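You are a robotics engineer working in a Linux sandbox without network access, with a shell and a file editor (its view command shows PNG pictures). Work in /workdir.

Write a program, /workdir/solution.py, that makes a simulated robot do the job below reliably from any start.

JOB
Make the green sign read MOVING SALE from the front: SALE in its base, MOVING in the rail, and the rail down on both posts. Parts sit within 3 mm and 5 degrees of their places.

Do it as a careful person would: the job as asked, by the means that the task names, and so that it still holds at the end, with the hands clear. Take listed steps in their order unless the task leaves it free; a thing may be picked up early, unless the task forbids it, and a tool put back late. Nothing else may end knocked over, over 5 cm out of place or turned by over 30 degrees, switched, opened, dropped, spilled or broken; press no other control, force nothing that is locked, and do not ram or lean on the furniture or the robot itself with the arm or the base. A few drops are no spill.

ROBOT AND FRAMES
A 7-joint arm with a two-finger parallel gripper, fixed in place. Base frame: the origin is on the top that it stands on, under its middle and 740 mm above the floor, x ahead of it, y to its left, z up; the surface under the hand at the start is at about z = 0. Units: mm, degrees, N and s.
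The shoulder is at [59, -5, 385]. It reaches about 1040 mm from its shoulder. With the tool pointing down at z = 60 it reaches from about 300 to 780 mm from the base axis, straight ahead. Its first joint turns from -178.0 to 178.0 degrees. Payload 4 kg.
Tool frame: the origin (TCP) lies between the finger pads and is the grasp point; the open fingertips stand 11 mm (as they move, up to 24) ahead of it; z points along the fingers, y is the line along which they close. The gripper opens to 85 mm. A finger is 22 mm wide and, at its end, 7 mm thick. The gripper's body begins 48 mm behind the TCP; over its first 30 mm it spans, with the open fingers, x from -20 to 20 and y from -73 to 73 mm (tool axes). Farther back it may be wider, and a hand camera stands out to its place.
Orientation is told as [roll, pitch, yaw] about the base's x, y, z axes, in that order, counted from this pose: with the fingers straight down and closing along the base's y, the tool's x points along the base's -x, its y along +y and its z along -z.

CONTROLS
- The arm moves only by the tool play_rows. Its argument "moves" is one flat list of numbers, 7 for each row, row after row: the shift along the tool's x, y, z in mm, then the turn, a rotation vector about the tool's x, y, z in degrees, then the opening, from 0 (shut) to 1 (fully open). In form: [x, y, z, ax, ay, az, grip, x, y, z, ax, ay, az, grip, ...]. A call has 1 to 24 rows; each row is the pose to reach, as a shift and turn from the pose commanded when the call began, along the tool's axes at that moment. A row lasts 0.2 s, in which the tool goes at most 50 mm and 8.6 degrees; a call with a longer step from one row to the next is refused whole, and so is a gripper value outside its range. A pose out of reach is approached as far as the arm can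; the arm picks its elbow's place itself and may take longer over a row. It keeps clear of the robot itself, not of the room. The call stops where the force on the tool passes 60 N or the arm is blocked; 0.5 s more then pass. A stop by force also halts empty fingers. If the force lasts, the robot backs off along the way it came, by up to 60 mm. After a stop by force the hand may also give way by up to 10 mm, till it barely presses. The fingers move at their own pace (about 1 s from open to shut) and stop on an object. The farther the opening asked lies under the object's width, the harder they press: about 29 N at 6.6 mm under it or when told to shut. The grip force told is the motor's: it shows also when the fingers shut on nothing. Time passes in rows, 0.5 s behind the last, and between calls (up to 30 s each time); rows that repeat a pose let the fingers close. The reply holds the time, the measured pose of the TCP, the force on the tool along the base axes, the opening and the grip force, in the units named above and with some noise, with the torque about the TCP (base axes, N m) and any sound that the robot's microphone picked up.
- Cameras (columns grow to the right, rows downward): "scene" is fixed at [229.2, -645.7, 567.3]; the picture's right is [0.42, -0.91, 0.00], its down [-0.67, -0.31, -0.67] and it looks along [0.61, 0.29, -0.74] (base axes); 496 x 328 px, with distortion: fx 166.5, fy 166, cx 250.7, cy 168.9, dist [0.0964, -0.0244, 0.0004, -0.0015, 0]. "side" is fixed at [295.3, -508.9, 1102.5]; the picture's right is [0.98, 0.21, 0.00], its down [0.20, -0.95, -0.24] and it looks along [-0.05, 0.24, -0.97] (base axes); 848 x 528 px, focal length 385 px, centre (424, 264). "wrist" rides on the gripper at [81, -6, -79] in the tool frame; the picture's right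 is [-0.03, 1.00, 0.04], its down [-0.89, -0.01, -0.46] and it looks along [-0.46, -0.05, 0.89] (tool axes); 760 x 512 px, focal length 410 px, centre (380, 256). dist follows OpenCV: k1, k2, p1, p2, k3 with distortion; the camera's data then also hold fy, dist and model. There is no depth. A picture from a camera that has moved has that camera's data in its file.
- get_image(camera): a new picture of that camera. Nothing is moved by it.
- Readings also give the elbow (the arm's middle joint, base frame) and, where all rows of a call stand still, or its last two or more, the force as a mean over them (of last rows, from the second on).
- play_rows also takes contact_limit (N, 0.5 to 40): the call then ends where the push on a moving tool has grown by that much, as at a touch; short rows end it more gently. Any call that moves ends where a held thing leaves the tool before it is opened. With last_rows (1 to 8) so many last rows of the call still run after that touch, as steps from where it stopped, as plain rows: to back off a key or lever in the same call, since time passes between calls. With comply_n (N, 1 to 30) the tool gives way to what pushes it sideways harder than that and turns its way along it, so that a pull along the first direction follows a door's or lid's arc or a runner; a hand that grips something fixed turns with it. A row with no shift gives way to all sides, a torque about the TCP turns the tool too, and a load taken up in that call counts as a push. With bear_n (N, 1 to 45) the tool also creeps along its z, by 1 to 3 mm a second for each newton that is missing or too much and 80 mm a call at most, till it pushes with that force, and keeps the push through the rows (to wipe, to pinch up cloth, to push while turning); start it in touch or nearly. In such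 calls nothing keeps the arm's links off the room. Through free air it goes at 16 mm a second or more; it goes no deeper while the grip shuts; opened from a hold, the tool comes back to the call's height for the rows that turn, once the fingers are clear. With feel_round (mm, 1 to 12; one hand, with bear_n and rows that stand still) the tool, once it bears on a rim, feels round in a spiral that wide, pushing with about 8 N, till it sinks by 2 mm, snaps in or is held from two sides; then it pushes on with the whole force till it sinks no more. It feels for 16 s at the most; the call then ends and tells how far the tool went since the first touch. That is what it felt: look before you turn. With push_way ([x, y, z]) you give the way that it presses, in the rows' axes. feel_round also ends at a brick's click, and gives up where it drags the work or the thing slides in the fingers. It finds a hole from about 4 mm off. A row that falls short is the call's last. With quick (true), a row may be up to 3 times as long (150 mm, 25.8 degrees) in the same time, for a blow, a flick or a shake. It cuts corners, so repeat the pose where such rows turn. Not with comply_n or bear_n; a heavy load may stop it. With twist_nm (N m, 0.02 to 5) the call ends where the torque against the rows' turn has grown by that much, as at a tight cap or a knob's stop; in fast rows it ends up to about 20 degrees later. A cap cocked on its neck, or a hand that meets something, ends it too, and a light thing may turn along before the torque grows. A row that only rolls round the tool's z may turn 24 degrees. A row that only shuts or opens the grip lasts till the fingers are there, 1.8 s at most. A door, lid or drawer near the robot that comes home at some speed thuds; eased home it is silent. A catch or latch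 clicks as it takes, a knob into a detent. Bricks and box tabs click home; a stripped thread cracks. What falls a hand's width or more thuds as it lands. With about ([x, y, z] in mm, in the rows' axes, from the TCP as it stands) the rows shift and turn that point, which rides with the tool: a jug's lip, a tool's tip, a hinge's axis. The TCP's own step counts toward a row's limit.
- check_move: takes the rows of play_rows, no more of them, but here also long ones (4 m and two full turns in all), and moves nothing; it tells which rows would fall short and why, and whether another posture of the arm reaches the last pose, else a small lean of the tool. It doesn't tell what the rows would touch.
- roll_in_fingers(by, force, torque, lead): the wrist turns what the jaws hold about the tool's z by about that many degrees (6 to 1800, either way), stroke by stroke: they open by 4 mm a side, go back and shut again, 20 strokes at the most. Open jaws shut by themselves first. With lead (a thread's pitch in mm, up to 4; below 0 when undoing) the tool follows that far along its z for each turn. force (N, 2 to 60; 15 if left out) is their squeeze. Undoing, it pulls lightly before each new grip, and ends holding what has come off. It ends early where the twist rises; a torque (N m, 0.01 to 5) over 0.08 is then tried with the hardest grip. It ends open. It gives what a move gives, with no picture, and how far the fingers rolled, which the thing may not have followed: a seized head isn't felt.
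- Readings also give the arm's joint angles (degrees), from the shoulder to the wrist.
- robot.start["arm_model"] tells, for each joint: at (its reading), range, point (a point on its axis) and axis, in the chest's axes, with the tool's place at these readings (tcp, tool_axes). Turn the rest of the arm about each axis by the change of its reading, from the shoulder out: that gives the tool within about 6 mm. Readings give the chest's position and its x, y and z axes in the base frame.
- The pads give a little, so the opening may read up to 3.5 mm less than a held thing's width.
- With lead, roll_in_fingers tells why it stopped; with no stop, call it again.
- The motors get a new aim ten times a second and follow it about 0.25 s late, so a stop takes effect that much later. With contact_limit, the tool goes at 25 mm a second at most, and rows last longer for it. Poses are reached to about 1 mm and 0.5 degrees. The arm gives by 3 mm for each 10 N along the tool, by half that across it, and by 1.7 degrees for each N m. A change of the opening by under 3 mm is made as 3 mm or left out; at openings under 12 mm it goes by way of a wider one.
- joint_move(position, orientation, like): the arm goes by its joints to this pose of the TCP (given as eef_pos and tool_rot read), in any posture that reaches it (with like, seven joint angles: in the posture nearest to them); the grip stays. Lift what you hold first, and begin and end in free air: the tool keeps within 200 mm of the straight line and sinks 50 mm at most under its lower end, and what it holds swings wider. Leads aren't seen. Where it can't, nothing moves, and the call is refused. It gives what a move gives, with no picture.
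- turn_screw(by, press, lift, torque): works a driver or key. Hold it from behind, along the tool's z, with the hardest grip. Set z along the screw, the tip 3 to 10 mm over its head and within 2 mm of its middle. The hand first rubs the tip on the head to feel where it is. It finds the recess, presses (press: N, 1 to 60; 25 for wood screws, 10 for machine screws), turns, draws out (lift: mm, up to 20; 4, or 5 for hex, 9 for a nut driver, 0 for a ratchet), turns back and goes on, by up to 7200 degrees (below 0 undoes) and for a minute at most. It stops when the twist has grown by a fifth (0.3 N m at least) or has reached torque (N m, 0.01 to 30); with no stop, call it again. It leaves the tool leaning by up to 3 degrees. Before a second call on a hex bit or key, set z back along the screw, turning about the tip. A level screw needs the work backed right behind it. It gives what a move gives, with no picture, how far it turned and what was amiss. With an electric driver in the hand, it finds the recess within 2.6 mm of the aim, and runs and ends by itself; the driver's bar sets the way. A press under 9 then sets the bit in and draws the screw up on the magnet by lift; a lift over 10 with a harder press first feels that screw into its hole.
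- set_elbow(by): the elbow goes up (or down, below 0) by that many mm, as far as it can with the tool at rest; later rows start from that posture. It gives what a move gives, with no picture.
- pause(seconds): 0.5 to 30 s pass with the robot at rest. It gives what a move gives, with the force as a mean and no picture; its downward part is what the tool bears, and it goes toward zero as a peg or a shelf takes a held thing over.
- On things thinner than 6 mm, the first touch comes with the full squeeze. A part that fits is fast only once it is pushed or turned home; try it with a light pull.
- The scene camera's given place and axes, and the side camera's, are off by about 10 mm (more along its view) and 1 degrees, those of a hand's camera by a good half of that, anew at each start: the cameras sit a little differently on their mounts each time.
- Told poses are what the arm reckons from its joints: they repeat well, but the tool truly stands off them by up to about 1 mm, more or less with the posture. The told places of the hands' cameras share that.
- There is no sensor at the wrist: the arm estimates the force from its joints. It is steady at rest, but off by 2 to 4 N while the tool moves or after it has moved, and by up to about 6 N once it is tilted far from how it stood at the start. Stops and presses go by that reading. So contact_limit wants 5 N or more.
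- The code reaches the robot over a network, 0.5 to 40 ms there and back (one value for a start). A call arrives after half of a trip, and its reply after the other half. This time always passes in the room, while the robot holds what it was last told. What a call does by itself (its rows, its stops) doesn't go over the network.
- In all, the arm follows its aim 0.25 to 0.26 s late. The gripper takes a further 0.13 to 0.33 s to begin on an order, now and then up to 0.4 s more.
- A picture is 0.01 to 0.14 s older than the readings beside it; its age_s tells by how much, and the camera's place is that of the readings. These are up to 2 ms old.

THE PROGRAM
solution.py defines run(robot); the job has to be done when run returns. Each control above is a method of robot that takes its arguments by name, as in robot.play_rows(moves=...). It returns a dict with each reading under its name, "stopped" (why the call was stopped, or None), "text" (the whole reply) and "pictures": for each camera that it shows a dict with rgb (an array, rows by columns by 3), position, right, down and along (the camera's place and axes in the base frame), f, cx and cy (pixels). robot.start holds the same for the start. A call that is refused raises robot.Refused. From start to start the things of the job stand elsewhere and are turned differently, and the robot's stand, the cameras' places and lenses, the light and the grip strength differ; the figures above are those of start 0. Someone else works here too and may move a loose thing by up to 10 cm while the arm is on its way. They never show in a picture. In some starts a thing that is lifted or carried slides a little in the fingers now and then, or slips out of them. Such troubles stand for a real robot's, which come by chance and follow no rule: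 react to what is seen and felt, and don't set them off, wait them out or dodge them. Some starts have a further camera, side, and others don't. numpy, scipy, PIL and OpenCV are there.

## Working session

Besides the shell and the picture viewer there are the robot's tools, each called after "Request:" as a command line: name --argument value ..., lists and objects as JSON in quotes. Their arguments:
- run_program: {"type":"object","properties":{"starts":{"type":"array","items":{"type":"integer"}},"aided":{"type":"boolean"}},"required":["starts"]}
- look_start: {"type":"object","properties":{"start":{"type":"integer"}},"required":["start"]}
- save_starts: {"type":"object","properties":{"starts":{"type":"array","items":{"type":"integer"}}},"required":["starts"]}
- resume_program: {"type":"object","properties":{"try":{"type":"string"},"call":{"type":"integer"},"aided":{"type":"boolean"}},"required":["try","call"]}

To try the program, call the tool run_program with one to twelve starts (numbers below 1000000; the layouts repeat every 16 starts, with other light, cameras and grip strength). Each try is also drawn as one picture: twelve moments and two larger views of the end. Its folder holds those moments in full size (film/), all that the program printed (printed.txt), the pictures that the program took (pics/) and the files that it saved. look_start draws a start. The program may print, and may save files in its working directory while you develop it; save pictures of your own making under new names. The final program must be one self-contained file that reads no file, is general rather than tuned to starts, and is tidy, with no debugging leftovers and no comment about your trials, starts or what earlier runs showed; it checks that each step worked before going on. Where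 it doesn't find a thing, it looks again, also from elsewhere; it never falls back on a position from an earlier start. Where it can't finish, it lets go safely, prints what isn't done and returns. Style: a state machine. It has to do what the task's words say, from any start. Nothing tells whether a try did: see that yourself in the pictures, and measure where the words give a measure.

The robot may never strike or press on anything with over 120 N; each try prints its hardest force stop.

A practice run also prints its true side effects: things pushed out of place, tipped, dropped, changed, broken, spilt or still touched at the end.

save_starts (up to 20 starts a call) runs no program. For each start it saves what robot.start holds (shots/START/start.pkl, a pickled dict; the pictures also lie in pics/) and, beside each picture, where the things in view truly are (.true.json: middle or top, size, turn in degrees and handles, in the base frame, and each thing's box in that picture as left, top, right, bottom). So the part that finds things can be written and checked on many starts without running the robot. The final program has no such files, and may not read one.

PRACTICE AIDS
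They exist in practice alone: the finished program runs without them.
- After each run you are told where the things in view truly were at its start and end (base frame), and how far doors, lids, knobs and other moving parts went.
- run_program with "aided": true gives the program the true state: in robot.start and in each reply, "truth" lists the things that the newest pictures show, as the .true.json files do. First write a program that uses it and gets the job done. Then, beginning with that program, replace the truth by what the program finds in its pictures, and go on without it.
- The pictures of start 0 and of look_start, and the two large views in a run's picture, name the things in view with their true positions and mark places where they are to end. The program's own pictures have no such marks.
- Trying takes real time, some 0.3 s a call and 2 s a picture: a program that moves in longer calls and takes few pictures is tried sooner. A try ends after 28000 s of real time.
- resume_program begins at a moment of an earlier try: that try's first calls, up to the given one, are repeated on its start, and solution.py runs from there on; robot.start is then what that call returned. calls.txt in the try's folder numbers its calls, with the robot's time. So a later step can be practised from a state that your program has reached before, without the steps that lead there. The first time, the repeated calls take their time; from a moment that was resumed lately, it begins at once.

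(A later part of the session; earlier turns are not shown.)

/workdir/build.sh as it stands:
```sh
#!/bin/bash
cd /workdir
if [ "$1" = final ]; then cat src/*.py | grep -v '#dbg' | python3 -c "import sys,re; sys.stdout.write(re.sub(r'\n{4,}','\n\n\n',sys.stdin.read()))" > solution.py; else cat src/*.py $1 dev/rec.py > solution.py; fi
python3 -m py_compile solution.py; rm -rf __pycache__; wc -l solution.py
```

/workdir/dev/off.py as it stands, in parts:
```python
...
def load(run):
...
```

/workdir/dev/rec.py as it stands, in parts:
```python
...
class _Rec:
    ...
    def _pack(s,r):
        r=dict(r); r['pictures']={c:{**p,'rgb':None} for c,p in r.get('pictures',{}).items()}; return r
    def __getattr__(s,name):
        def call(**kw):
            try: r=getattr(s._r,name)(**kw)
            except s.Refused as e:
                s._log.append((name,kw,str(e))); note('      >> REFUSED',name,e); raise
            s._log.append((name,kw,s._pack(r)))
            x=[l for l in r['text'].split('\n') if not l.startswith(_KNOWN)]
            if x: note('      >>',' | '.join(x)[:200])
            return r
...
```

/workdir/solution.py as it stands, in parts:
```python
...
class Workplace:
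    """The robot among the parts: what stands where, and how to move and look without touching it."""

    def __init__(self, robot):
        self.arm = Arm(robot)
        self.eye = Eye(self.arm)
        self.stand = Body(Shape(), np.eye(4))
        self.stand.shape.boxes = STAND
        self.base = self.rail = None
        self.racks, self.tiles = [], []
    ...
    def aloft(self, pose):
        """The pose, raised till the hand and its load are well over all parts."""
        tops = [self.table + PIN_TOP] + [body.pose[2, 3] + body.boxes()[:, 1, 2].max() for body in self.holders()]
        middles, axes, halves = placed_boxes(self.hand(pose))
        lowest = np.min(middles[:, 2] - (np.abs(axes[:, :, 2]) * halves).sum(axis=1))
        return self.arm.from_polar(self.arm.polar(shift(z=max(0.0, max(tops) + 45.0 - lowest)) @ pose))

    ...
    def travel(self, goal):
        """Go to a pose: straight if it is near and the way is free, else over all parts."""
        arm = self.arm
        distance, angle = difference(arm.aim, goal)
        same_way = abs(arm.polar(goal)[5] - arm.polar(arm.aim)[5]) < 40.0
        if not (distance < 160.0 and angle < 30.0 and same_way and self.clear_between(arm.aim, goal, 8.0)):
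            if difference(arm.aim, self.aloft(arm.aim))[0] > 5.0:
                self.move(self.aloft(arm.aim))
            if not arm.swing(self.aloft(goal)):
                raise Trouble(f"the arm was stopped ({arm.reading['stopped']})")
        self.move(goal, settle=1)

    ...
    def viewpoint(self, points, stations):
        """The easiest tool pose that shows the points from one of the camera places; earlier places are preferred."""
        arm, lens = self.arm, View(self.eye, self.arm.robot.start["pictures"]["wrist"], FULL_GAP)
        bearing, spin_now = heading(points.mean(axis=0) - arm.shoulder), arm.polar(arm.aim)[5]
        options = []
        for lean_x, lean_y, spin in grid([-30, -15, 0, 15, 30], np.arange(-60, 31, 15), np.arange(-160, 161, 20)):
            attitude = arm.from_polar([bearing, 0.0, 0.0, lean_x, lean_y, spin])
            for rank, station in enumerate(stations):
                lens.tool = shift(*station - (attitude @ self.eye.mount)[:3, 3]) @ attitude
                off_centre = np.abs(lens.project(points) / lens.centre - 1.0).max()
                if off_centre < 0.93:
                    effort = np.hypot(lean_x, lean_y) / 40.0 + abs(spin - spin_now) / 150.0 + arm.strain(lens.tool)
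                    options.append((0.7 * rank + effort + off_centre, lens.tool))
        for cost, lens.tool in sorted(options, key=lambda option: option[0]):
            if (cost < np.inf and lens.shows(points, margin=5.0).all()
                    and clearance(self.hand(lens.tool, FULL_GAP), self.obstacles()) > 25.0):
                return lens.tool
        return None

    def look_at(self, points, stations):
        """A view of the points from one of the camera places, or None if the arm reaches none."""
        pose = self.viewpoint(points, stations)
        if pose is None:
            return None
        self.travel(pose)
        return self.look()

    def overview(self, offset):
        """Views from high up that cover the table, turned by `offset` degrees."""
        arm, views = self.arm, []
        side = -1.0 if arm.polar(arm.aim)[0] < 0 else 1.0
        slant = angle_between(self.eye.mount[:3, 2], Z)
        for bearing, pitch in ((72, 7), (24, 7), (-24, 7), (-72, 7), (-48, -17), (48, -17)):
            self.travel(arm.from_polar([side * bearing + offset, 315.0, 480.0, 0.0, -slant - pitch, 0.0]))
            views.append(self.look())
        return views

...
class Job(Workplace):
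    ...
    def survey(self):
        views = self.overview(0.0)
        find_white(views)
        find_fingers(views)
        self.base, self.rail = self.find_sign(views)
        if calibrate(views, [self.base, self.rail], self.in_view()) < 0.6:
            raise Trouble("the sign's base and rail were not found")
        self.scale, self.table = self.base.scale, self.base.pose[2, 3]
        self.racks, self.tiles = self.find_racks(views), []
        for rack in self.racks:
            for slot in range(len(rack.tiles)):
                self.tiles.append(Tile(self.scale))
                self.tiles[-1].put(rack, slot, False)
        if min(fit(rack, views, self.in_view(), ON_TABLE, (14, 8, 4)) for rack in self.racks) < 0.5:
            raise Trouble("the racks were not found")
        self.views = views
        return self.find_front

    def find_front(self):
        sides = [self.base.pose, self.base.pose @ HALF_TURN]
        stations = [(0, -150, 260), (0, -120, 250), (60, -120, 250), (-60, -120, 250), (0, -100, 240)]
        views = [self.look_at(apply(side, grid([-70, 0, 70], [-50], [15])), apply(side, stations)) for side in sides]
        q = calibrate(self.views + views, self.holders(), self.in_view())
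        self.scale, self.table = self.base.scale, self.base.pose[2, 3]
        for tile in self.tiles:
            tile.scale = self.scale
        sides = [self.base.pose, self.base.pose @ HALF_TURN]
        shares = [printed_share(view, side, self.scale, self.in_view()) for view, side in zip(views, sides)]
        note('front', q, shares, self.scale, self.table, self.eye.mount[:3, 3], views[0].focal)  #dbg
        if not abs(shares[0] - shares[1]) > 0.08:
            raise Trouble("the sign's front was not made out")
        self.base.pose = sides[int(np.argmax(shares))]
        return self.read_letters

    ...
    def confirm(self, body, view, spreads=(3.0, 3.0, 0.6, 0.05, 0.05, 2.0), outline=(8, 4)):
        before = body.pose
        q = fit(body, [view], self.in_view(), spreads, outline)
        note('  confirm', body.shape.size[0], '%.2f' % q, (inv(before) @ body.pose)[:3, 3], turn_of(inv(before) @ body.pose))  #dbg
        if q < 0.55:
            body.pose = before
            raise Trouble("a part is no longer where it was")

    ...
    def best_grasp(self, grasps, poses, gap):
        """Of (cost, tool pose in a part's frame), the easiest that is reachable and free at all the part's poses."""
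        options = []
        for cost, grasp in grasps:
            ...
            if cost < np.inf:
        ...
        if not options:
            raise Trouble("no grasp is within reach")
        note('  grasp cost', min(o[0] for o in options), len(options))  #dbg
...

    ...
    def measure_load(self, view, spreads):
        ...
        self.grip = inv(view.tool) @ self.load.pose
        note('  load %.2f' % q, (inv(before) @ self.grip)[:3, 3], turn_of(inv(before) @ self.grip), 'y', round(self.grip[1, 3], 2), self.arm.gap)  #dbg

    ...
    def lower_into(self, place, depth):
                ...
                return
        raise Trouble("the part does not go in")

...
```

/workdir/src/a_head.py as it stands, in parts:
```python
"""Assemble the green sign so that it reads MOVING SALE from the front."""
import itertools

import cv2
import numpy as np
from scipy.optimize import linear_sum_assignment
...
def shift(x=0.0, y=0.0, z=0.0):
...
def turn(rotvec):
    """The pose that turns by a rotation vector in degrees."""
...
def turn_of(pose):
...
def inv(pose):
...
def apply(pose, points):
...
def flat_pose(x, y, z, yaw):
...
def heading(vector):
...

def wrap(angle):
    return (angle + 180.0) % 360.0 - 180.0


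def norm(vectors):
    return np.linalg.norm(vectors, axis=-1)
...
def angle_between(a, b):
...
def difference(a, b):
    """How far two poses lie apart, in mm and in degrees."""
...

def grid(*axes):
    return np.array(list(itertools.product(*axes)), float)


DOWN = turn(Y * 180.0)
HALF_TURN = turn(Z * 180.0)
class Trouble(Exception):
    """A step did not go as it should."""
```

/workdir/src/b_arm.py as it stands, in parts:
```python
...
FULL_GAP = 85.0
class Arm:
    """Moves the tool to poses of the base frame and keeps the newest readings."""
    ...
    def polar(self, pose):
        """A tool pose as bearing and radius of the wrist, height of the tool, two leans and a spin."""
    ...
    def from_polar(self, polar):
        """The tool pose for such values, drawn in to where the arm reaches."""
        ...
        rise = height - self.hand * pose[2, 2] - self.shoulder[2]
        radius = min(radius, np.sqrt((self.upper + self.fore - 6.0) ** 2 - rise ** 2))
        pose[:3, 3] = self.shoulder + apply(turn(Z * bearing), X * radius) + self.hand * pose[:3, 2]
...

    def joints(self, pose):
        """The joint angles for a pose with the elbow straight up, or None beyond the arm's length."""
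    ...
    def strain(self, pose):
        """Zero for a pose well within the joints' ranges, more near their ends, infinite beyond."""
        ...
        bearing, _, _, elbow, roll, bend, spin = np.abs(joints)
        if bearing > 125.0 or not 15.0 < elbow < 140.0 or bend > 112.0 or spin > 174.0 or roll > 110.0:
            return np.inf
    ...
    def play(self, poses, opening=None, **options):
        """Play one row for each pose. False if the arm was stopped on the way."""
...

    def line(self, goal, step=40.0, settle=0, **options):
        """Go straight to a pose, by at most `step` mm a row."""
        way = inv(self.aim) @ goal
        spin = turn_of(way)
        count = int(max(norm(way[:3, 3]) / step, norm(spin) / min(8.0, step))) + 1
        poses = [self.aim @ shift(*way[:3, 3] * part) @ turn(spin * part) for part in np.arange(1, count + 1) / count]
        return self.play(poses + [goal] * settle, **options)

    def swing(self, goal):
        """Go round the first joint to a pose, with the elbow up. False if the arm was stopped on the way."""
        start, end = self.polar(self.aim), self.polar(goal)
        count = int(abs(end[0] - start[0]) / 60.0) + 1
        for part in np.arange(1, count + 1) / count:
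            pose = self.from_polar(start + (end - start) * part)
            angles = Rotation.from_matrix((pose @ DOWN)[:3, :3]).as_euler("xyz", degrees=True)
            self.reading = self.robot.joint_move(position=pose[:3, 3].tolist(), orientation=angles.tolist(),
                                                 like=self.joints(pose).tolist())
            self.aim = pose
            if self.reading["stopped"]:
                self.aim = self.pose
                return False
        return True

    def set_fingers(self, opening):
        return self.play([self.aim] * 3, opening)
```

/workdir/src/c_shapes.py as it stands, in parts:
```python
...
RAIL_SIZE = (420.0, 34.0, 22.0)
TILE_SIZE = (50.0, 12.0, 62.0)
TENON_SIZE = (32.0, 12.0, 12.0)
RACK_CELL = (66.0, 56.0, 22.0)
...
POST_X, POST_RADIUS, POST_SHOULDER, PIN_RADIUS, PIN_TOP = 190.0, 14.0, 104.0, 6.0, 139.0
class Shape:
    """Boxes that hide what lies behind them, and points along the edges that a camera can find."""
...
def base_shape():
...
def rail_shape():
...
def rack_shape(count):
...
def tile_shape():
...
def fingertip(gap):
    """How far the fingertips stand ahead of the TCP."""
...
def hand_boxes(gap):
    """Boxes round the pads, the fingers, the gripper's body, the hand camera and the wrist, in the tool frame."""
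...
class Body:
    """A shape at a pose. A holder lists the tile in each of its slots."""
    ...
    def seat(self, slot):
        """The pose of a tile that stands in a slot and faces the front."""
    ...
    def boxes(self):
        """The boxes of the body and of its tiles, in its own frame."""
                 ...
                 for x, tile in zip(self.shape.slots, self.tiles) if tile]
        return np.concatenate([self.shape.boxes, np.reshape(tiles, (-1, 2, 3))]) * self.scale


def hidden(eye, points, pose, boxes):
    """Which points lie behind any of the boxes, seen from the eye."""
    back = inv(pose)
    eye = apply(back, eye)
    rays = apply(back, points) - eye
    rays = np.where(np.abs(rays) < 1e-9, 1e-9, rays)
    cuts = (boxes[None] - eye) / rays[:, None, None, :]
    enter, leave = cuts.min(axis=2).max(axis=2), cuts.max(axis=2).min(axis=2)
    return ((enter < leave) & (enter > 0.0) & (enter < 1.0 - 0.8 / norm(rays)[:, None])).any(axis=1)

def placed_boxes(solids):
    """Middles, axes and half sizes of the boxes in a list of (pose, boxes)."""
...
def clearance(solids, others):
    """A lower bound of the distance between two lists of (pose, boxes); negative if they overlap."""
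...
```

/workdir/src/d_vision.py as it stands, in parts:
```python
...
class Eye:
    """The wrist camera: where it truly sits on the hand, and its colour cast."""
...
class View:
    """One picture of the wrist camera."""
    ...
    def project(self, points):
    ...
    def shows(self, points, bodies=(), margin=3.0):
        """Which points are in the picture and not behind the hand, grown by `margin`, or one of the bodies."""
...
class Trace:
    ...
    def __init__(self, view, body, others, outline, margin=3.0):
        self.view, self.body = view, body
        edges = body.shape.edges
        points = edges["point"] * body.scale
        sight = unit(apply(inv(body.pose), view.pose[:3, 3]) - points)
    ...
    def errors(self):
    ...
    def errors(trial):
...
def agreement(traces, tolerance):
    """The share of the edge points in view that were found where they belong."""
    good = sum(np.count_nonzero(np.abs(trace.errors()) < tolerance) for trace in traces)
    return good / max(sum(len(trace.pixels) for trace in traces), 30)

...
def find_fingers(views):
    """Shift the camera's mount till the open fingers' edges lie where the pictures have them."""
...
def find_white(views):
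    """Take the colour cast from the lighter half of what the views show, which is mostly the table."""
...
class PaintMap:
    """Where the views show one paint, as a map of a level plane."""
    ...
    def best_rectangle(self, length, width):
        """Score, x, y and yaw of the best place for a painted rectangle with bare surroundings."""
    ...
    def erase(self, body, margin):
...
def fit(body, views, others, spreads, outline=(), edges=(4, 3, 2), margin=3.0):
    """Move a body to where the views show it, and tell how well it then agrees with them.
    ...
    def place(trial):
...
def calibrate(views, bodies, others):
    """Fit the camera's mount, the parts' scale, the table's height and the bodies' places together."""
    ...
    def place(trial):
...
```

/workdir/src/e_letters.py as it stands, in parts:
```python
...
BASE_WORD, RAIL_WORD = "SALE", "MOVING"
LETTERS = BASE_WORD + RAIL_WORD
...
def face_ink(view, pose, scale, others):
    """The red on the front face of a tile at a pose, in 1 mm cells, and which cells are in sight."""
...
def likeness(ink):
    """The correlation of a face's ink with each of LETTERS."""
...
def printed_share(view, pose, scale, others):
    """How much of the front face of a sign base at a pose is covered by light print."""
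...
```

```bash
cd /workdir && cp -r src src_railfirst && python3 - <<'E'
import re
def sub(path,old,new,count=1):
    s=open(path).read(); assert old in s,(path,old); open(path,'w').write(s.replace(old,new,count))
sub('src/a_head.py','import itertools\n','import itertools\nfrom collections import namedtuple\nfrom enum import Enum\n')
sub('src/a_head.py','''def wrap(angle):
    return (angle + 180.0) % 360.0 - 180.0


''','')
sub('src/a_head.py','''def grid(*axes):''','''def between(start, goal, count):
    """So many poses on the straight way from one pose to another, the goal included."""
    way = inv(start) @ goal
    return [start @ shift(*way[:3, 3] * part) @ turn(turn_of(way) * part) for part in np.arange(1, count + 1) / count]


def grid(*axes):''')
# arm
sub('src/b_arm.py','(self.upper + self.fore - 6.0)','(self.upper + self.fore - 14.0)')
sub('src/b_arm.py','15.0 < elbow < 140.0','15.0 < elbow < 142.0')
s=open('src/b_arm.py').read()
a=s.index('    def line('); b=s.index('    def set_fingers')
s=s[:a]+'''    def line(self, goal, step=40.0, settle=0, **options):
        """Go straight to a pose, by at most `step` mm a row. False if the arm was stopped on the way."""
        distance, angle = difference(self.aim, goal)
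        count = int(max(distance / step, angle / min(8.0, step))) + 1
        return self.play(between(self.aim, goal, count) + [goal] * settle, **options)

    def swing(self, goal):
        """Go round the first joint to a pose, with the elbow up. False if the arm was stopped on the way."""
        start, end = self.polar(self.aim), self.polar(goal)
        stops = np.linspace(start, end, int(abs(end[0] - start[0]) / 60.0) + 2)
        return all(self.hop(first, last) for first, last in zip(stops, stops[1:]))

    def hop(self, start, end):
        """One stretch of a swing: by the joints, or by rows where that is refused."""
        pose = self.from_polar(end)
        angles = Rotation.from_matrix((pose @ DOWN)[:3, :3]).as_euler("xyz", degrees=True)
        if self.joints(pose) is None:
            return False
        try:
            self.reading = self.robot.joint_move(position=pose[:3, 3].tolist(), orientation=angles.tolist(),
                                                 like=self.joints(pose).tolist())
        except self.robot.Refused:
            count = int(np.sum(np.abs(end - start) / [3.0, 40.0, 40.0, 5.0, 5.0, 8.0])) + 2
            return self.play([self.from_polar(polar) for polar in np.linspace(start, end, count)])
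        self.aim = self.pose if self.reading["stopped"] else pose
        return not self.reading["stopped"]

'''+s[b:]
open('src/b_arm.py','w').write(s)
# shapes
sub('src/c_shapes.py','''        return np.concatenate([self.shape.boxes, np.reshape(tiles, (-1, 2, 3))]) * self.scale
''','''        return np.concatenate([self.shape.boxes, np.reshape(tiles, (-1, 2, 3))]) * self.scale

    def edges(self):
        """The body's edge points, with those of its tiles where the slots are snug, as the sign's are."""
        edges = [self.shape.edges]
        for x, tile in zip(self.shape.slots, self.tiles):
            if tile and self.shape.paint == "green":
                edges.append(tile.shape.edges[::2].copy())
                edges[-1]["point"] += x, 0.0, self.shape.size[2]
                edges[-1]["outline"] = False
        return np.concatenate(edges)
''')
sub('src/d_vision.py','        edges = body.shape.edges\n','        edges = body.edges()\n')
E
cat > src/f_scene.py <<'E'
# ---------------------------------------------------------------- the workplace

STAND = np.array([[(-110, -138, 62), (128, 232, 104)], [(-105, -105, 0), (105, 105, 62)],
                  [(5, -55, 100), (115, 55, 450)], [(-110, 120, 100), (-15, 220, 1200)]], float)

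# How far a fit may shift (mm) and turn (degrees) a part along its own axes.
ON_TABLE = (15.0, 15.0, 0.6, 0.05, 0.05, 8.0)
IN_PLACE = (2.0, 2.0, 0.4, 0.05, 0.05, 1.5)


class Tile(Body):
    """A letter tile. It stands in a holder's slot, or has a pose of its own while it is held or lies about."""

    def __init__(self, scale):
        self.letter = self.holder = self.slot = None
        self.backwards = False
        super().__init__(tile_shape(), np.eye(4), scale)

    @property
    def pose(self):
        return self.holder.seat(self.slot) @ turn(Z * 180.0 * self.backwards) if self.holder else self.own_pose

    @pose.setter
    def pose(self, pose):
        if self.holder:
            self.holder.tiles[self.slot] = None
        self.own_pose, self.holder, self.slot = pose, None, None

    def put(self, holder, slot, backwards=False):
        self.holder, self.slot, self.backwards = holder, slot, backwards
        holder.tiles[slot] = self


class Workplace:
    """The robot among the parts: what stands where, and how to move and look without touching it."""

    def __init__(self, robot):
        self.arm = Arm(robot)
        self.eye = Eye(self.arm)
        self.stand = Body(Shape(), np.eye(4))
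        self.stand.shape.boxes = STAND
        self.base = self.rail = None
        self.racks, self.tiles = [], []
        self.table, self.scale = 0.0, 0.97
        self.load = self.grip = None

    def holders(self):
        return [body for body in (self.base, self.rail, *self.racks) if body]

    def bodies(self, without=None):
        loose = [tile for tile in self.tiles if not tile.holder]
        return [body for body in (self.stand, *self.holders(), *loose) if body is not without]

    def obstacles(self, without=None):
        """The table and all bodies but one, by default the load, as a list of (pose, boxes)."""
        table = np.array([[(-2000, -2000, self.table - 50), (2000, 2000, self.table)]])
        return [(np.eye(4), table)] + [(body.pose, body.boxes()) for body in self.bodies(without or self.load)]

    def hand(self, pose):
        """The hand and its load at a tool pose, as a list of (pose, boxes)."""
        solids = [(pose, hand_boxes(self.arm.gap))]
        return solids + [(pose @ self.grip, self.load.boxes())] if self.load else solids

    def clear_between(self, start, goal, margin):
        return all(self.arm.strain(pose) < np.inf and clearance(self.hand(pose), self.obstacles()) > margin
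                   for pose in between(start, goal, 8))

    def aloft(self, pose):
        """The pose, raised till the hand and its load are well over all parts."""
        tops = [self.table + PIN_TOP] + [body.pose[2, 3] + body.boxes()[:, 1, 2].max()
                                         for body in self.holders() if body is not self.load]
        middles, axes, halves = placed_boxes(self.hand(pose))
        lowest = np.min(middles[:, 2] - (np.abs(axes[:, :, 2]) * halves).sum(axis=1))
        return self.arm.from_polar(self.arm.polar(shift(z=max(0.0, max(tops) + 35.0 - lowest)) @ pose))

    def insist(self, arrived):
        if not arrived:
            raise Trouble(f"the arm did not arrive ({self.arm.reading['stopped'] or 'out of reach'})")

    def move(self, goal, **options):
        self.insist(self.arm.line(goal, **options))

    def rise(self):
        if difference(self.arm.aim, self.aloft(self.arm.aim))[0] > 5.0:
            self.move(self.aloft(self.arm.aim))

    def travel(self, goal):
        """Go to a pose: straight if it is near and the way is free, else over all parts."""
        arm = self.arm
        distance, angle = difference(arm.aim, goal)
        same_way = abs(arm.polar(goal)[5] - arm.polar(arm.aim)[5]) < 40.0
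        if not (distance < 160.0 and angle < 30.0 and same_way and self.clear_between(arm.aim, goal, 8.0)):
            self.rise()
            self.insist(arm.swing(self.aloft(goal)))
        self.move(goal, settle=1)

    def look(self):
        view = self.eye.look()
        if self.load:
            self.load.pose = view.tool @ self.grip
        return view

    def viewpoint(self, points, stations):
        """The easiest tool pose that shows the points from one of the camera places; earlier places are preferred."""
        arm, lens = self.arm, View(self.eye, self.arm.robot.start["pictures"]["wrist"], FULL_GAP)
        bearing, spin_now = heading(points.mean(axis=0) - arm.shoulder), arm.polar(arm.aim)[5]
        options = []
        for lean_x, lean_y, spin in grid([-30, -15, 0, 15, 30], np.arange(-60, 31, 15), np.arange(-160, 161, 20)):
            attitude = arm.from_polar([bearing, 0.0, 0.0, lean_x, lean_y, spin])
            for rank, station in enumerate(stations):
                lens.tool = shift(*station - (attitude @ self.eye.mount)[:3, 3]) @ attitude
                off_centre = np.abs(lens.project(points) / lens.centre - 1.0).max()
                if off_centre < 0.93:
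                    effort = np.hypot(lean_x, lean_y) / 40.0 + abs(spin - spin_now) / 150.0 + arm.strain(lens.tool)
                    options.append((0.7 * rank + effort + off_centre, lens.tool))
        for cost, lens.tool in sorted(options, key=lambda option: option[0]):
            if (cost < np.inf and lens.shows(points, margin=5.0).all()
                    and clearance(self.hand(lens.tool), self.obstacles()) > 25.0):
                return lens.tool
        return None

    def look_at(self, points, stations):
        """A view of the points from one of the camera places, or None if the arm reaches none."""
        pose = self.viewpoint(points, stations)
        if pose is None:
            return None
        self.travel(pose)
        return self.look()

    def overview(self, offset):
        """Views from high up that cover the table, turned by `offset` degrees."""
        arm, views = self.arm, []
        side = -1.0 if arm.polar(arm.aim)[0] < 0 else 1.0
        slant = angle_between(self.eye.mount[:3, 2], Z)
        for bearing, pitch in ((72, 7), (24, 7), (-24, 7), (-72, 7), (-48, -17), (48, -17)):
            self.travel(arm.from_polar([side * bearing + offset, 315.0, 480.0, 0.0, -slant - pitch, 0.0]))
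            views.append(self.look())
        return views

    def find_sign(self, views):
        paint, found = PaintMap(views, "green", self.table + 18.0), []
        for shape in (base_shape(), rail_shape()):
            _, x, y, yaw = paint.best_rectangle(shape.size[0] * self.scale, shape.size[1] * self.scale)
            found.append(Body(shape, flat_pose(x, y, self.table, yaw), self.scale))
            paint.erase(found[-1], 15.0)
        return found

    def find_racks(self, views):
        """The racks, each with a tile of unknown letter in every slot."""
        paint, racks = PaintMap(views, "wood", self.table + 14.0), []
        for _ in range(8):
            sizes = {count: paint.best_rectangle(count * RACK_CELL[0] * self.scale, RACK_CELL[1] * self.scale)
                     for count in (2, 3)}
            count = max(sizes, key=lambda count: sizes[count][0] * np.sqrt(count))
            _, x, y, yaw = sizes[count]
            rack = Body(rack_shape(count), flat_pose(x, y, self.table, yaw), self.scale)
            for slot in range(count):
                Tile(self.scale).put(rack, slot)
            paint.erase(rack, 12.0)
            q = fit(rack, views, self.bodies() + racks, ON_TABLE, (14, 8, 4))
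            note('  rack', count, q, sizes[count])  #dbg
            if q > 0.5:
                racks.append(rack)
            if sum(len(rack.tiles) for rack in racks) == len(LETTERS):
                return racks
        raise Trouble("the racks were not found")

    def confirm(self, body, view=None):
        """Correct a body's pose by a view from where the hand is; if that fails, by one from higher up."""
        before = body.pose
        q = fit(body, [view or self.look()], self.bodies(), IN_PLACE, (8, 4))
        note('  confirm', body.shape.size[0], '%.2f' % q, (inv(before) @ body.pose)[:3, 3], turn_of(inv(before) @ body.pose))  #dbg
        if q < 0.45:
            body.pose = before
            raise Trouble("a part is no longer where it was")

    def over_table(self, points):
        """Whether the points lie between the things that stand on the table, and so over it."""
        feet = [apply(body.pose, grid(*body.boxes()[0].T)) for body in self.holders()] + [np.zeros((1, 3))]
        hull = cv2.convexHull(np.concatenate(feet)[:, :2].astype(np.float32))
        return all(cv2.pointPolygonTest(hull, (x, y), True) > -20.0 for x, y, _ in points)


E
cat > src/g_job.py <<'E'
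# ---------------------------------------------------------------- handling parts

HOVER = 75.0
PALM = 48.0
FEEL_STEPS = [(0, 0), (0, 0), (2, 0), (-2, 0), (0, 1.6), (0, -1.6), (4, 0), (-4, 0),
              (2, 1.6), (-2, 1.6), (2, -1.6), (-2, -1.6)]

# A tool pose in a part's frame, the part's width there, and how awkward it is.
Grasp = namedtuple("Grasp", "pose width cost")


def note(*a): pass  #dbg


def opening_for(width):
    return min(width + 24.0, FULL_GAP)


def face_grasps(scale):
    """Grasps of a tile from above, by its faces."""
    pivot = shift(z=TILE_SIZE[2] * scale - 12.0)
    return [Grasp(pivot @ turn(Z * side) @ DOWN @ turn(Y * lean) @ shift(z=-7.0), TILE_SIZE[1] * scale, (lean / 20.0) ** 2)
            for side, lean in grid([0, 180], np.arange(-45, 46, 5))]


def bare_rail_grasps(scale):
    """Grasps of the empty rail's middle."""
    width = RAIL_SIZE[1] * scale
    return [Grasp(shift(z=5.0 + 11.0 * abs(np.sin(np.radians(lean)))) @ turn(Z * side) @ DOWN @ turn(Y * lean)
                  @ shift(z=-fingertip(width)), width, (lean / 20.0) ** 2)
            for side, lean in grid([0, 180], np.arange(-45, 46, 5))]


def full_rail_grasps(scale):
    """Grasps of the filled rail's middle: the fingers straddle the tiles, and the palm is just over them."""
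    height = (RAIL_SIZE[2] + TILE_SIZE[2]) * scale + 1.0 - PALM
    return [Grasp(shift(z=height) @ turn(Z * side) @ DOWN, RAIL_SIZE[1] * scale, 0.0) for side in (0, 180)]


class Handling(Workplace):
    """Picking parts up and putting them down."""

    def __init__(self, robot):
        super().__init__(robot)
        self.grasp = self.origin = None

    def best_grasp(self, grasps, poses, obstacles):
        """The easiest grasp that is within reach and free at all these poses of the part, or None."""
        best, least = None, np.inf
        for grasp in sorted(grasps, key=lambda grasp: grasp.cost):
            tools = [shift(z=lift) @ pose @ grasp.pose for pose in poses for lift in (0.0, HOVER)]
            cost = grasp.cost + sum(self.arm.strain(tool) for tool in tools) / 2.0
            if cost < least:
                room = min(clearance([(tool, hand_boxes(opening_for(grasp.width)))], obstacles) for tool in tools)
                cost += max(0.0, 8.0 - room) / 4.0
                if room > 0.5 and cost < least:
                    best, least = grasp._replace(cost=cost), cost
        return best

    def holds(self):
        return self.arm.opening == 0.0 and abs(self.arm.gap - self.grasp.width) < 4.0

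    def pick(self, part, landmark, grasp):
        """Shut the fingers on a part, after a last look at it or at the holder that it stands in."""
        arm, self.grasp = self.arm, grasp
        self.travel(shift(z=HOVER) @ part.pose @ grasp.pose)
        self.confirm(landmark)
        arm.set_fingers(opening_for(grasp.width))
        self.move(shift(z=38.0) @ part.pose @ grasp.pose)
        self.move(part.pose @ grasp.pose, step=5.0, contact_limit=9.0)
        arm.set_fingers(0.0)
        if not self.holds():
            raise Trouble("the fingers missed the part")
        view = self.look()
        self.origin = part.pose = part.pose
        self.load, self.grip = part, inv(view.tool) @ part.pose
        before = self.grip  #dbg
        q = fit(part, [view], self.bodies(), (2.0, 2.0, 0.15, 0.3, 0.1, 0.3), edges=(10, 6, 4, 3), margin=0.0)
        self.grip = inv(view.tool) @ part.pose
        note('  picked %.2f' % q, (inv(before) @ self.grip)[:3, 3], turn_of(inv(before) @ self.grip), 'y', round(self.grip[1, 3], 2), self.arm.gap)  #dbg

    def measure_load(self, view):
        """Find out whether the load has slid in the fingers, and by how much."""
        before = self.grip
        q = fit(self.load, [view], self.bodies(), (3.0, 0.1, 3.0, 0.1, 3.0, 0.1), edges=(10, 6, 4, 3), margin=0.0)
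        grip = inv(view.tool) @ self.load.pose
        note('  load %.2f' % q, (inv(before) @ grip)[:3, 3], turn_of(inv(before) @ grip), self.arm.gap)  #dbg
        if difference(before, grip)[0] > 1.5:
            self.grip = grip

    def lower_into(self, place, depth):
        """Lower the load to its place, which it enters by `depth`; where it lands on a rim, try beside that."""
        arm = self.arm
        for x, y in FEEL_STEPS:
            home = place @ shift(x, y) @ inv(self.grip)
            self.move(shift(z=depth + 6.0) @ home, step=20.0, settle=1)
            arm.line(shift(z=-2.5) @ home, step=2.5, contact_limit=16.0)
            note('  lower', x, y, (inv(place) @ arm.pose @ self.grip)[:3, 3], place[:3, :3].T @ arm.force, bool(arm.reading['stopped']))  #dbg
            if not self.holds():
                raise Trouble("the part has left the fingers")
            self.measure_load(self.look())
            if (arm.pose @ self.grip)[2, 3] - place[2, 3] < 3.0:
                return
        raise Trouble("the part does not go in")

    def let_go(self):
        """Open the fingers and back off upwards."""
        self.load.pose = self.arm.pose @ self.grip
        self.arm.set_fingers(opening_for(self.grasp.width))
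        self.load = None
        self.move(shift(z=HOVER) @ self.arm.aim, step=25.0)
        self.arm.set_fingers(FULL_GAP)

    def rail_way(self, rail, start, goal, grasp, height):
        """Tool poses that lift a rail to a height and take it over the goal, or None if that way is not free."""
        ends = [start] + [shift(z=height - pose[2, 3]) @ pose for pose in (start, goal)]
        obstacles = self.obstacles(self.rail)[1:]
        for pose in between(*ends[:2], 6) + between(*ends[1:], 10):
            solids = [(pose, rail.boxes()), (pose @ grasp.pose, hand_boxes(grasp.width))]
            if self.arm.strain(pose @ grasp.pose) == np.inf or clearance(solids, obstacles) < 5.0:
                return None
        return [pose @ grasp.pose for pose in ends[1:]]


# ---------------------------------------------------------------- the job

State = Enum("State", "SURVEY FIND_FRONT READ_LETTERS CHOOSE FETCH_TILE SEAT_TILE SHIFT_RAIL FETCH_RAIL SEAT_RAIL "
                      "INSPECT RECOVER GIVE_UP DONE")
MOST_TROUBLES = 0


class Job(Handling):
    """The state machine. Each state has a method of its name that returns the next state."""

    def __init__(self, robot):
        super().__init__(robot)
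        self.views, self.troubles = [], 0
        self.tile = self.target = None

    def run(self):
        state = State.SURVEY
        while state is not State.DONE:
            note(state.name, self.arm.reading['time_s'])  #dbg
            try:
                state = getattr(self, state.name.lower())()
            except (Trouble, self.arm.robot.Refused) as trouble:
                print(f"{state.name}: {trouble}")
                note('TROUBLE', trouble)  #dbg
                self.troubles += 1
                state = State.RECOVER if self.troubles <= MOST_TROUBLES else State.GIVE_UP

    def survey(self):
        """Find the base, the rail and the racks, and calibrate the camera on them."""
        self.views = self.overview(0.0)
        find_white(self.views)
        find_fingers(self.views)
        sign = self.find_sign(self.views)
        if calibrate(self.views, sign, [self.stand, *sign]) < 0.6:
            raise Trouble("the sign's base and rail were not found")
        self.base, self.rail = sign
        self.scale, self.table = self.base.scale, self.base.pose[2, 3]
        self.racks = self.find_racks(self.views)
        self.tiles = [tile for rack in self.racks for tile in rack.tiles]
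        return State.FIND_FRONT

    def find_front(self):
        """The front is the long side of the base that bears print."""
        stations = [(0, -150, 260), (0, -120, 250), (60, -120, 250), (-60, -120, 250), (0, -100, 240)]
        views = [self.look_at(apply(side, grid([-70, 0, 70], [-50], [15])), apply(side, stations))
                 for side in (self.base.pose, self.base.pose @ HALF_TURN)]
        q = calibrate(self.views + [view for view in views if view], self.holders(), self.bodies())
        self.scale, self.table = self.base.scale, self.base.pose[2, 3]
        for tile in self.tiles:
            tile.scale = self.scale
        sides = [self.base.pose, self.base.pose @ HALF_TURN]
        shares = np.nan_to_num([printed_share(view, side, self.scale, self.bodies()) if view else np.nan
                                for view, side in zip(views, sides)], nan=0.2)
        note('front', q, shares, self.scale, self.table, self.eye.mount[:3, 3], views[0].focal)  #dbg
        if abs(shares[0] - shares[1]) < 0.1:
            raise Trouble("the sign's front was not made out")
        self.base.pose = sides[int(np.argmax(shares))]
        if self.rail.pose[:3, 0] @ self.base.pose[:3, 0] < 0:
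            self.rail.pose = self.rail.pose @ HALF_TURN
        return State.READ_LETTERS

    def read_faces(self, holder, backwards):
        """Look at a holder from its front or back; for each tile with a letter there, its likeness to LETTERS."""
        side, half = holder.pose @ turn(Z * 180.0 * backwards), holder.shape.slots[-1] + 23.0
        stations = np.array([(0, -115, 225), (0, -85, 220), (70, -100, 220), (-70, -100, 220), (130, -80, 200),
                             (-130, -80, 200), (0, -150, 300), (0, -110, 300)]) * max(1.0, half / 140.0)
        corners = grid(np.linspace(-half, half, 7), [-6], holder.shape.size[2] + np.array([3, 58]))
        view = self.look_at(apply(side, corners), apply(side, stations))
        if view is None:
            return {}
        self.confirm(holder, view)
        scores = {}
        for tile in filter(None, holder.tiles):
            ink, seen = face_ink(view, holder.seat(tile.slot) @ turn(Z * 180.0 * backwards), self.scale, self.bodies())
            if seen.mean() > 0.8 and ink.mean() > 0.04 and likeness(ink).max() > 0.7:
                scores[tile] = likeness(ink)
        note('  read', [(LETTERS[s.argmax()], round(float(s.max()), 2)) for s in scores.values()])  #dbg
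        return scores

    def read_letters(self):
        """Find each tile's letter and the way that it faces."""
        scores = {}
        for toward in (1.0, -1.0):
            for rack in sorted(self.racks, key=lambda rack: toward * heading(rack.pose[:3, 3])):
                if not all(tile in scores for tile in rack.tiles):
                    backwards = toward * rack.pose[:3, 1] @ self.base.pose[:3, 1] > 0
                    for tile, score in self.read_faces(rack, backwards).items():
                        scores[tile], tile.backwards = score, backwards
        if len(scores) < len(LETTERS):
            raise Trouble("not all letters could be read")
        for tile, column in zip(scores, linear_sum_assignment(list(scores.values()), maximize=True)[1]):
            tile.letter = LETTERS[column]
        return State.CHOOSE

    def tile_of(self, letter):
        return next(tile for tile in self.tiles if tile.letter == letter)

    def rail_place(self):
        return self.base.pose @ shift(z=POST_SHOULDER * self.scale)

    def rail_is_up(self):
        return difference(self.rail.pose, self.rail_place())[0] < 3.0

    def plan_rail_lift(self, pose):
        """Grasp and way that take the filled rail from a pose to over the posts, or None."""
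        full = Body(self.rail.shape, pose, self.scale)
        full.tiles = [self.tile_of(letter) for letter in RAIL_WORD]
        grasp = self.best_grasp(full_rail_grasps(self.scale), [pose, self.rail_place()], self.obstacles(self.rail))
        way = grasp and self.rail_way(full, pose, self.rail_place(), grasp, self.table + PIN_TOP * self.scale + 12.0)
        return way and (grasp, way)

    def suits_filling(self, pose):
        """Whether the rail, lying at a pose, can take all its tiles and then be lifted onto the posts."""
        rail = Body(self.rail.shape, pose, self.scale)
        if not self.plan_rail_lift(pose):
            return False
        for slot, tile in enumerate(map(self.tile_of, RAIL_WORD)):
            obstacles = self.obstacles(self.rail) + [(pose, rail.boxes())]
            if not self.best_grasp(face_grasps(self.scale), [tile.pose, rail.seat(slot)], obstacles):
                return False
            rail.tiles[slot] = tile
        return True

    def choose(self):
        """The next step: SALE into the base, MOVING into the rail, the rail onto the posts."""
        for holder, word in ((self.base, BASE_WORD), (self.rail, RAIL_WORD)):
            if holder is self.rail and not any(holder.tiles) and not self.suits_filling(holder.pose):
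                return State.SHIFT_RAIL
            for slot, letter in enumerate(word):
                if not holder.tiles[slot]:
                    self.tile, self.target = self.tile_of(letter), (holder, slot)
                    return State.FETCH_TILE
        return State.INSPECT

    def fetch_tile(self):
        tile, (holder, slot), arm = self.tile, self.target, self.arm
        grasp = self.best_grasp(face_grasps(self.scale), [tile.pose, holder.seat(slot)], self.obstacles())
        if grasp is None:
            raise Trouble("no grasp is within reach")
        note('TILE', tile.letter, grasp.cost, arm.joints(tile.pose @ grasp.pose), arm.joints(holder.seat(slot) @ grasp.pose), 'lean', np.degrees(np.arcsin(grasp.pose[2, 0])))  #dbg
        self.pick(tile, tile.holder, grasp)
        self.move(shift(z=20.0) @ arm.aim, step=7.0)
        return State.SEAT_TILE

    def seat_tile(self):
        holder, slot = self.target
        self.rise()
        self.travel(shift(z=HOVER + 10.0) @ holder.seat(slot) @ inv(self.grip))
        view = self.look()
        self.measure_load(view)
        self.confirm(holder, view)
        self.lower_into(holder.seat(slot), TENON_SIZE[2] * self.scale)
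        self.let_go()
        self.tile.put(holder, slot)
        self.confirm(holder)
        return State.CHOOSE

    def shift_rail(self):
        """Lay the empty rail where the arm can fill it and lift it."""
        rail, toward_base = self.rail, turn_of(inv(self.rail.pose) @ self.base.pose)[2]
        steps = grid(np.arange(-200, 201, 40), np.arange(-300, 301, 20), [0.0, toward_base])
        for x, y, yaw in sorted(steps, key=norm):
            spot = rail.pose @ flat_pose(x, y, 0.0, yaw)
            if (self.over_table(apply(spot, rail.boxes()[0]))
                    and clearance([(spot, rail.boxes())], self.obstacles(rail)[1:]) > 20.0
                    and all(self.plan_rail_lift(spot @ shift(y=off)) for off in (-10.0, 10.0)) and self.suits_filling(spot)):
                grasp = self.best_grasp(bare_rail_grasps(self.scale), [rail.pose, spot], self.obstacles(rail))
                ways = [grasp and self.rail_way(rail, rail.pose, spot, grasp, self.table + lift) for lift in (15.0, 160.0)]
                if any(ways):
                    break
        else:
            raise Trouble("there is no room to fill the rail")
        note('SHIFT', x, y, yaw, grasp.cost, [bool(w) for w in ways])  #dbg
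        self.pick(rail, rail, grasp)
        for pose in next(filter(None, ways)):
            self.move(pose, step=15.0)
        self.lower_into(spot, 4.0)
        self.let_go()
        rail.pose = spot
        self.confirm(rail)
        return State.CHOOSE

    def fetch_rail(self):
        plan = self.plan_rail_lift(self.rail.pose)
        if not plan:
            raise Trouble("the rail cannot be lifted from where it lies")
        grasp, way = plan
        self.pick(self.rail, self.rail, grasp)
        self.move(shift(z=8.0) @ self.arm.aim, step=4.0)
        self.move(way[0], step=30.0, settle=1)
        return State.SEAT_RAIL

    def seat_rail(self):
        view = self.look()
        self.measure_load(view)
        self.confirm(self.base, view)
        self.lower_into(self.rail_place(), (PIN_TOP - POST_SHOULDER) * self.scale + 4.0)
        self.let_go()
        self.rail.pose = self.rail_place()
        return State.INSPECT

    def inspect(self):
        """Read both words from the front."""
        for holder, word in ((self.base, BASE_WORD), (self.rail, RAIL_WORD)):
            if "".join(LETTERS[score.argmax()] for score in self.read_faces(holder, False).values()) != word:
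                raise Trouble(f"{word} cannot be read")
        if not self.rail_is_up():
            return State.FETCH_RAIL
        print("The sign reads MOVING SALE.")
        return State.DONE

    def give_up(self):
        self.arm.robot.get_image(camera='scene')
        self.look()
        return State.DONE


def run(robot):
    Job(robot).run()
E
python3 - <<'E'
s=open('/workdir/src/d_vision.py').read()
old='''    return good / max(sum(len(trace.pixels) for trace in traces), 30)'''
assert old in s
E
sed -i 's/^            if x: note/            x=[l for l in x if "changed by as much" not in l]\n            if x: note/' dev/rec.py
./build.sh
```

```text
1284 solution.py
```

```bash
cd /workdir && python3 - <<'E'
def sub(path,old,new,count=1):
    s=open(path).read(); assert old in s,(path,old); open(path,'w').write(s.replace(old,new,count))
sub('src/d_vision.py','''    """The share of the edge points in view that were found where they belong."""
    good = sum(np.count_nonzero(np.abs(trace.errors()) < tolerance) for trace in traces)
    return good / max(sum(len(trace.pixels) for trace in traces), 30)''','''    """The share of the edge points in view that were found where they belong; NaN if hardly any are in view."""
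    good = sum(np.count_nonzero(np.abs(trace.errors()) < tolerance) for trace in traces)
    count = sum(len(trace.pixels) for trace in traces)
    return good / count if count >= 25 else np.nan''')
sub('src/g_job.py','if calibrate(self.views, sign, [self.stand, *sign]) < 0.6:','if not calibrate(self.views, sign, [self.stand, *sign]) > 0.6:')
E
./build.sh
```

```text
1285 solution.py
```

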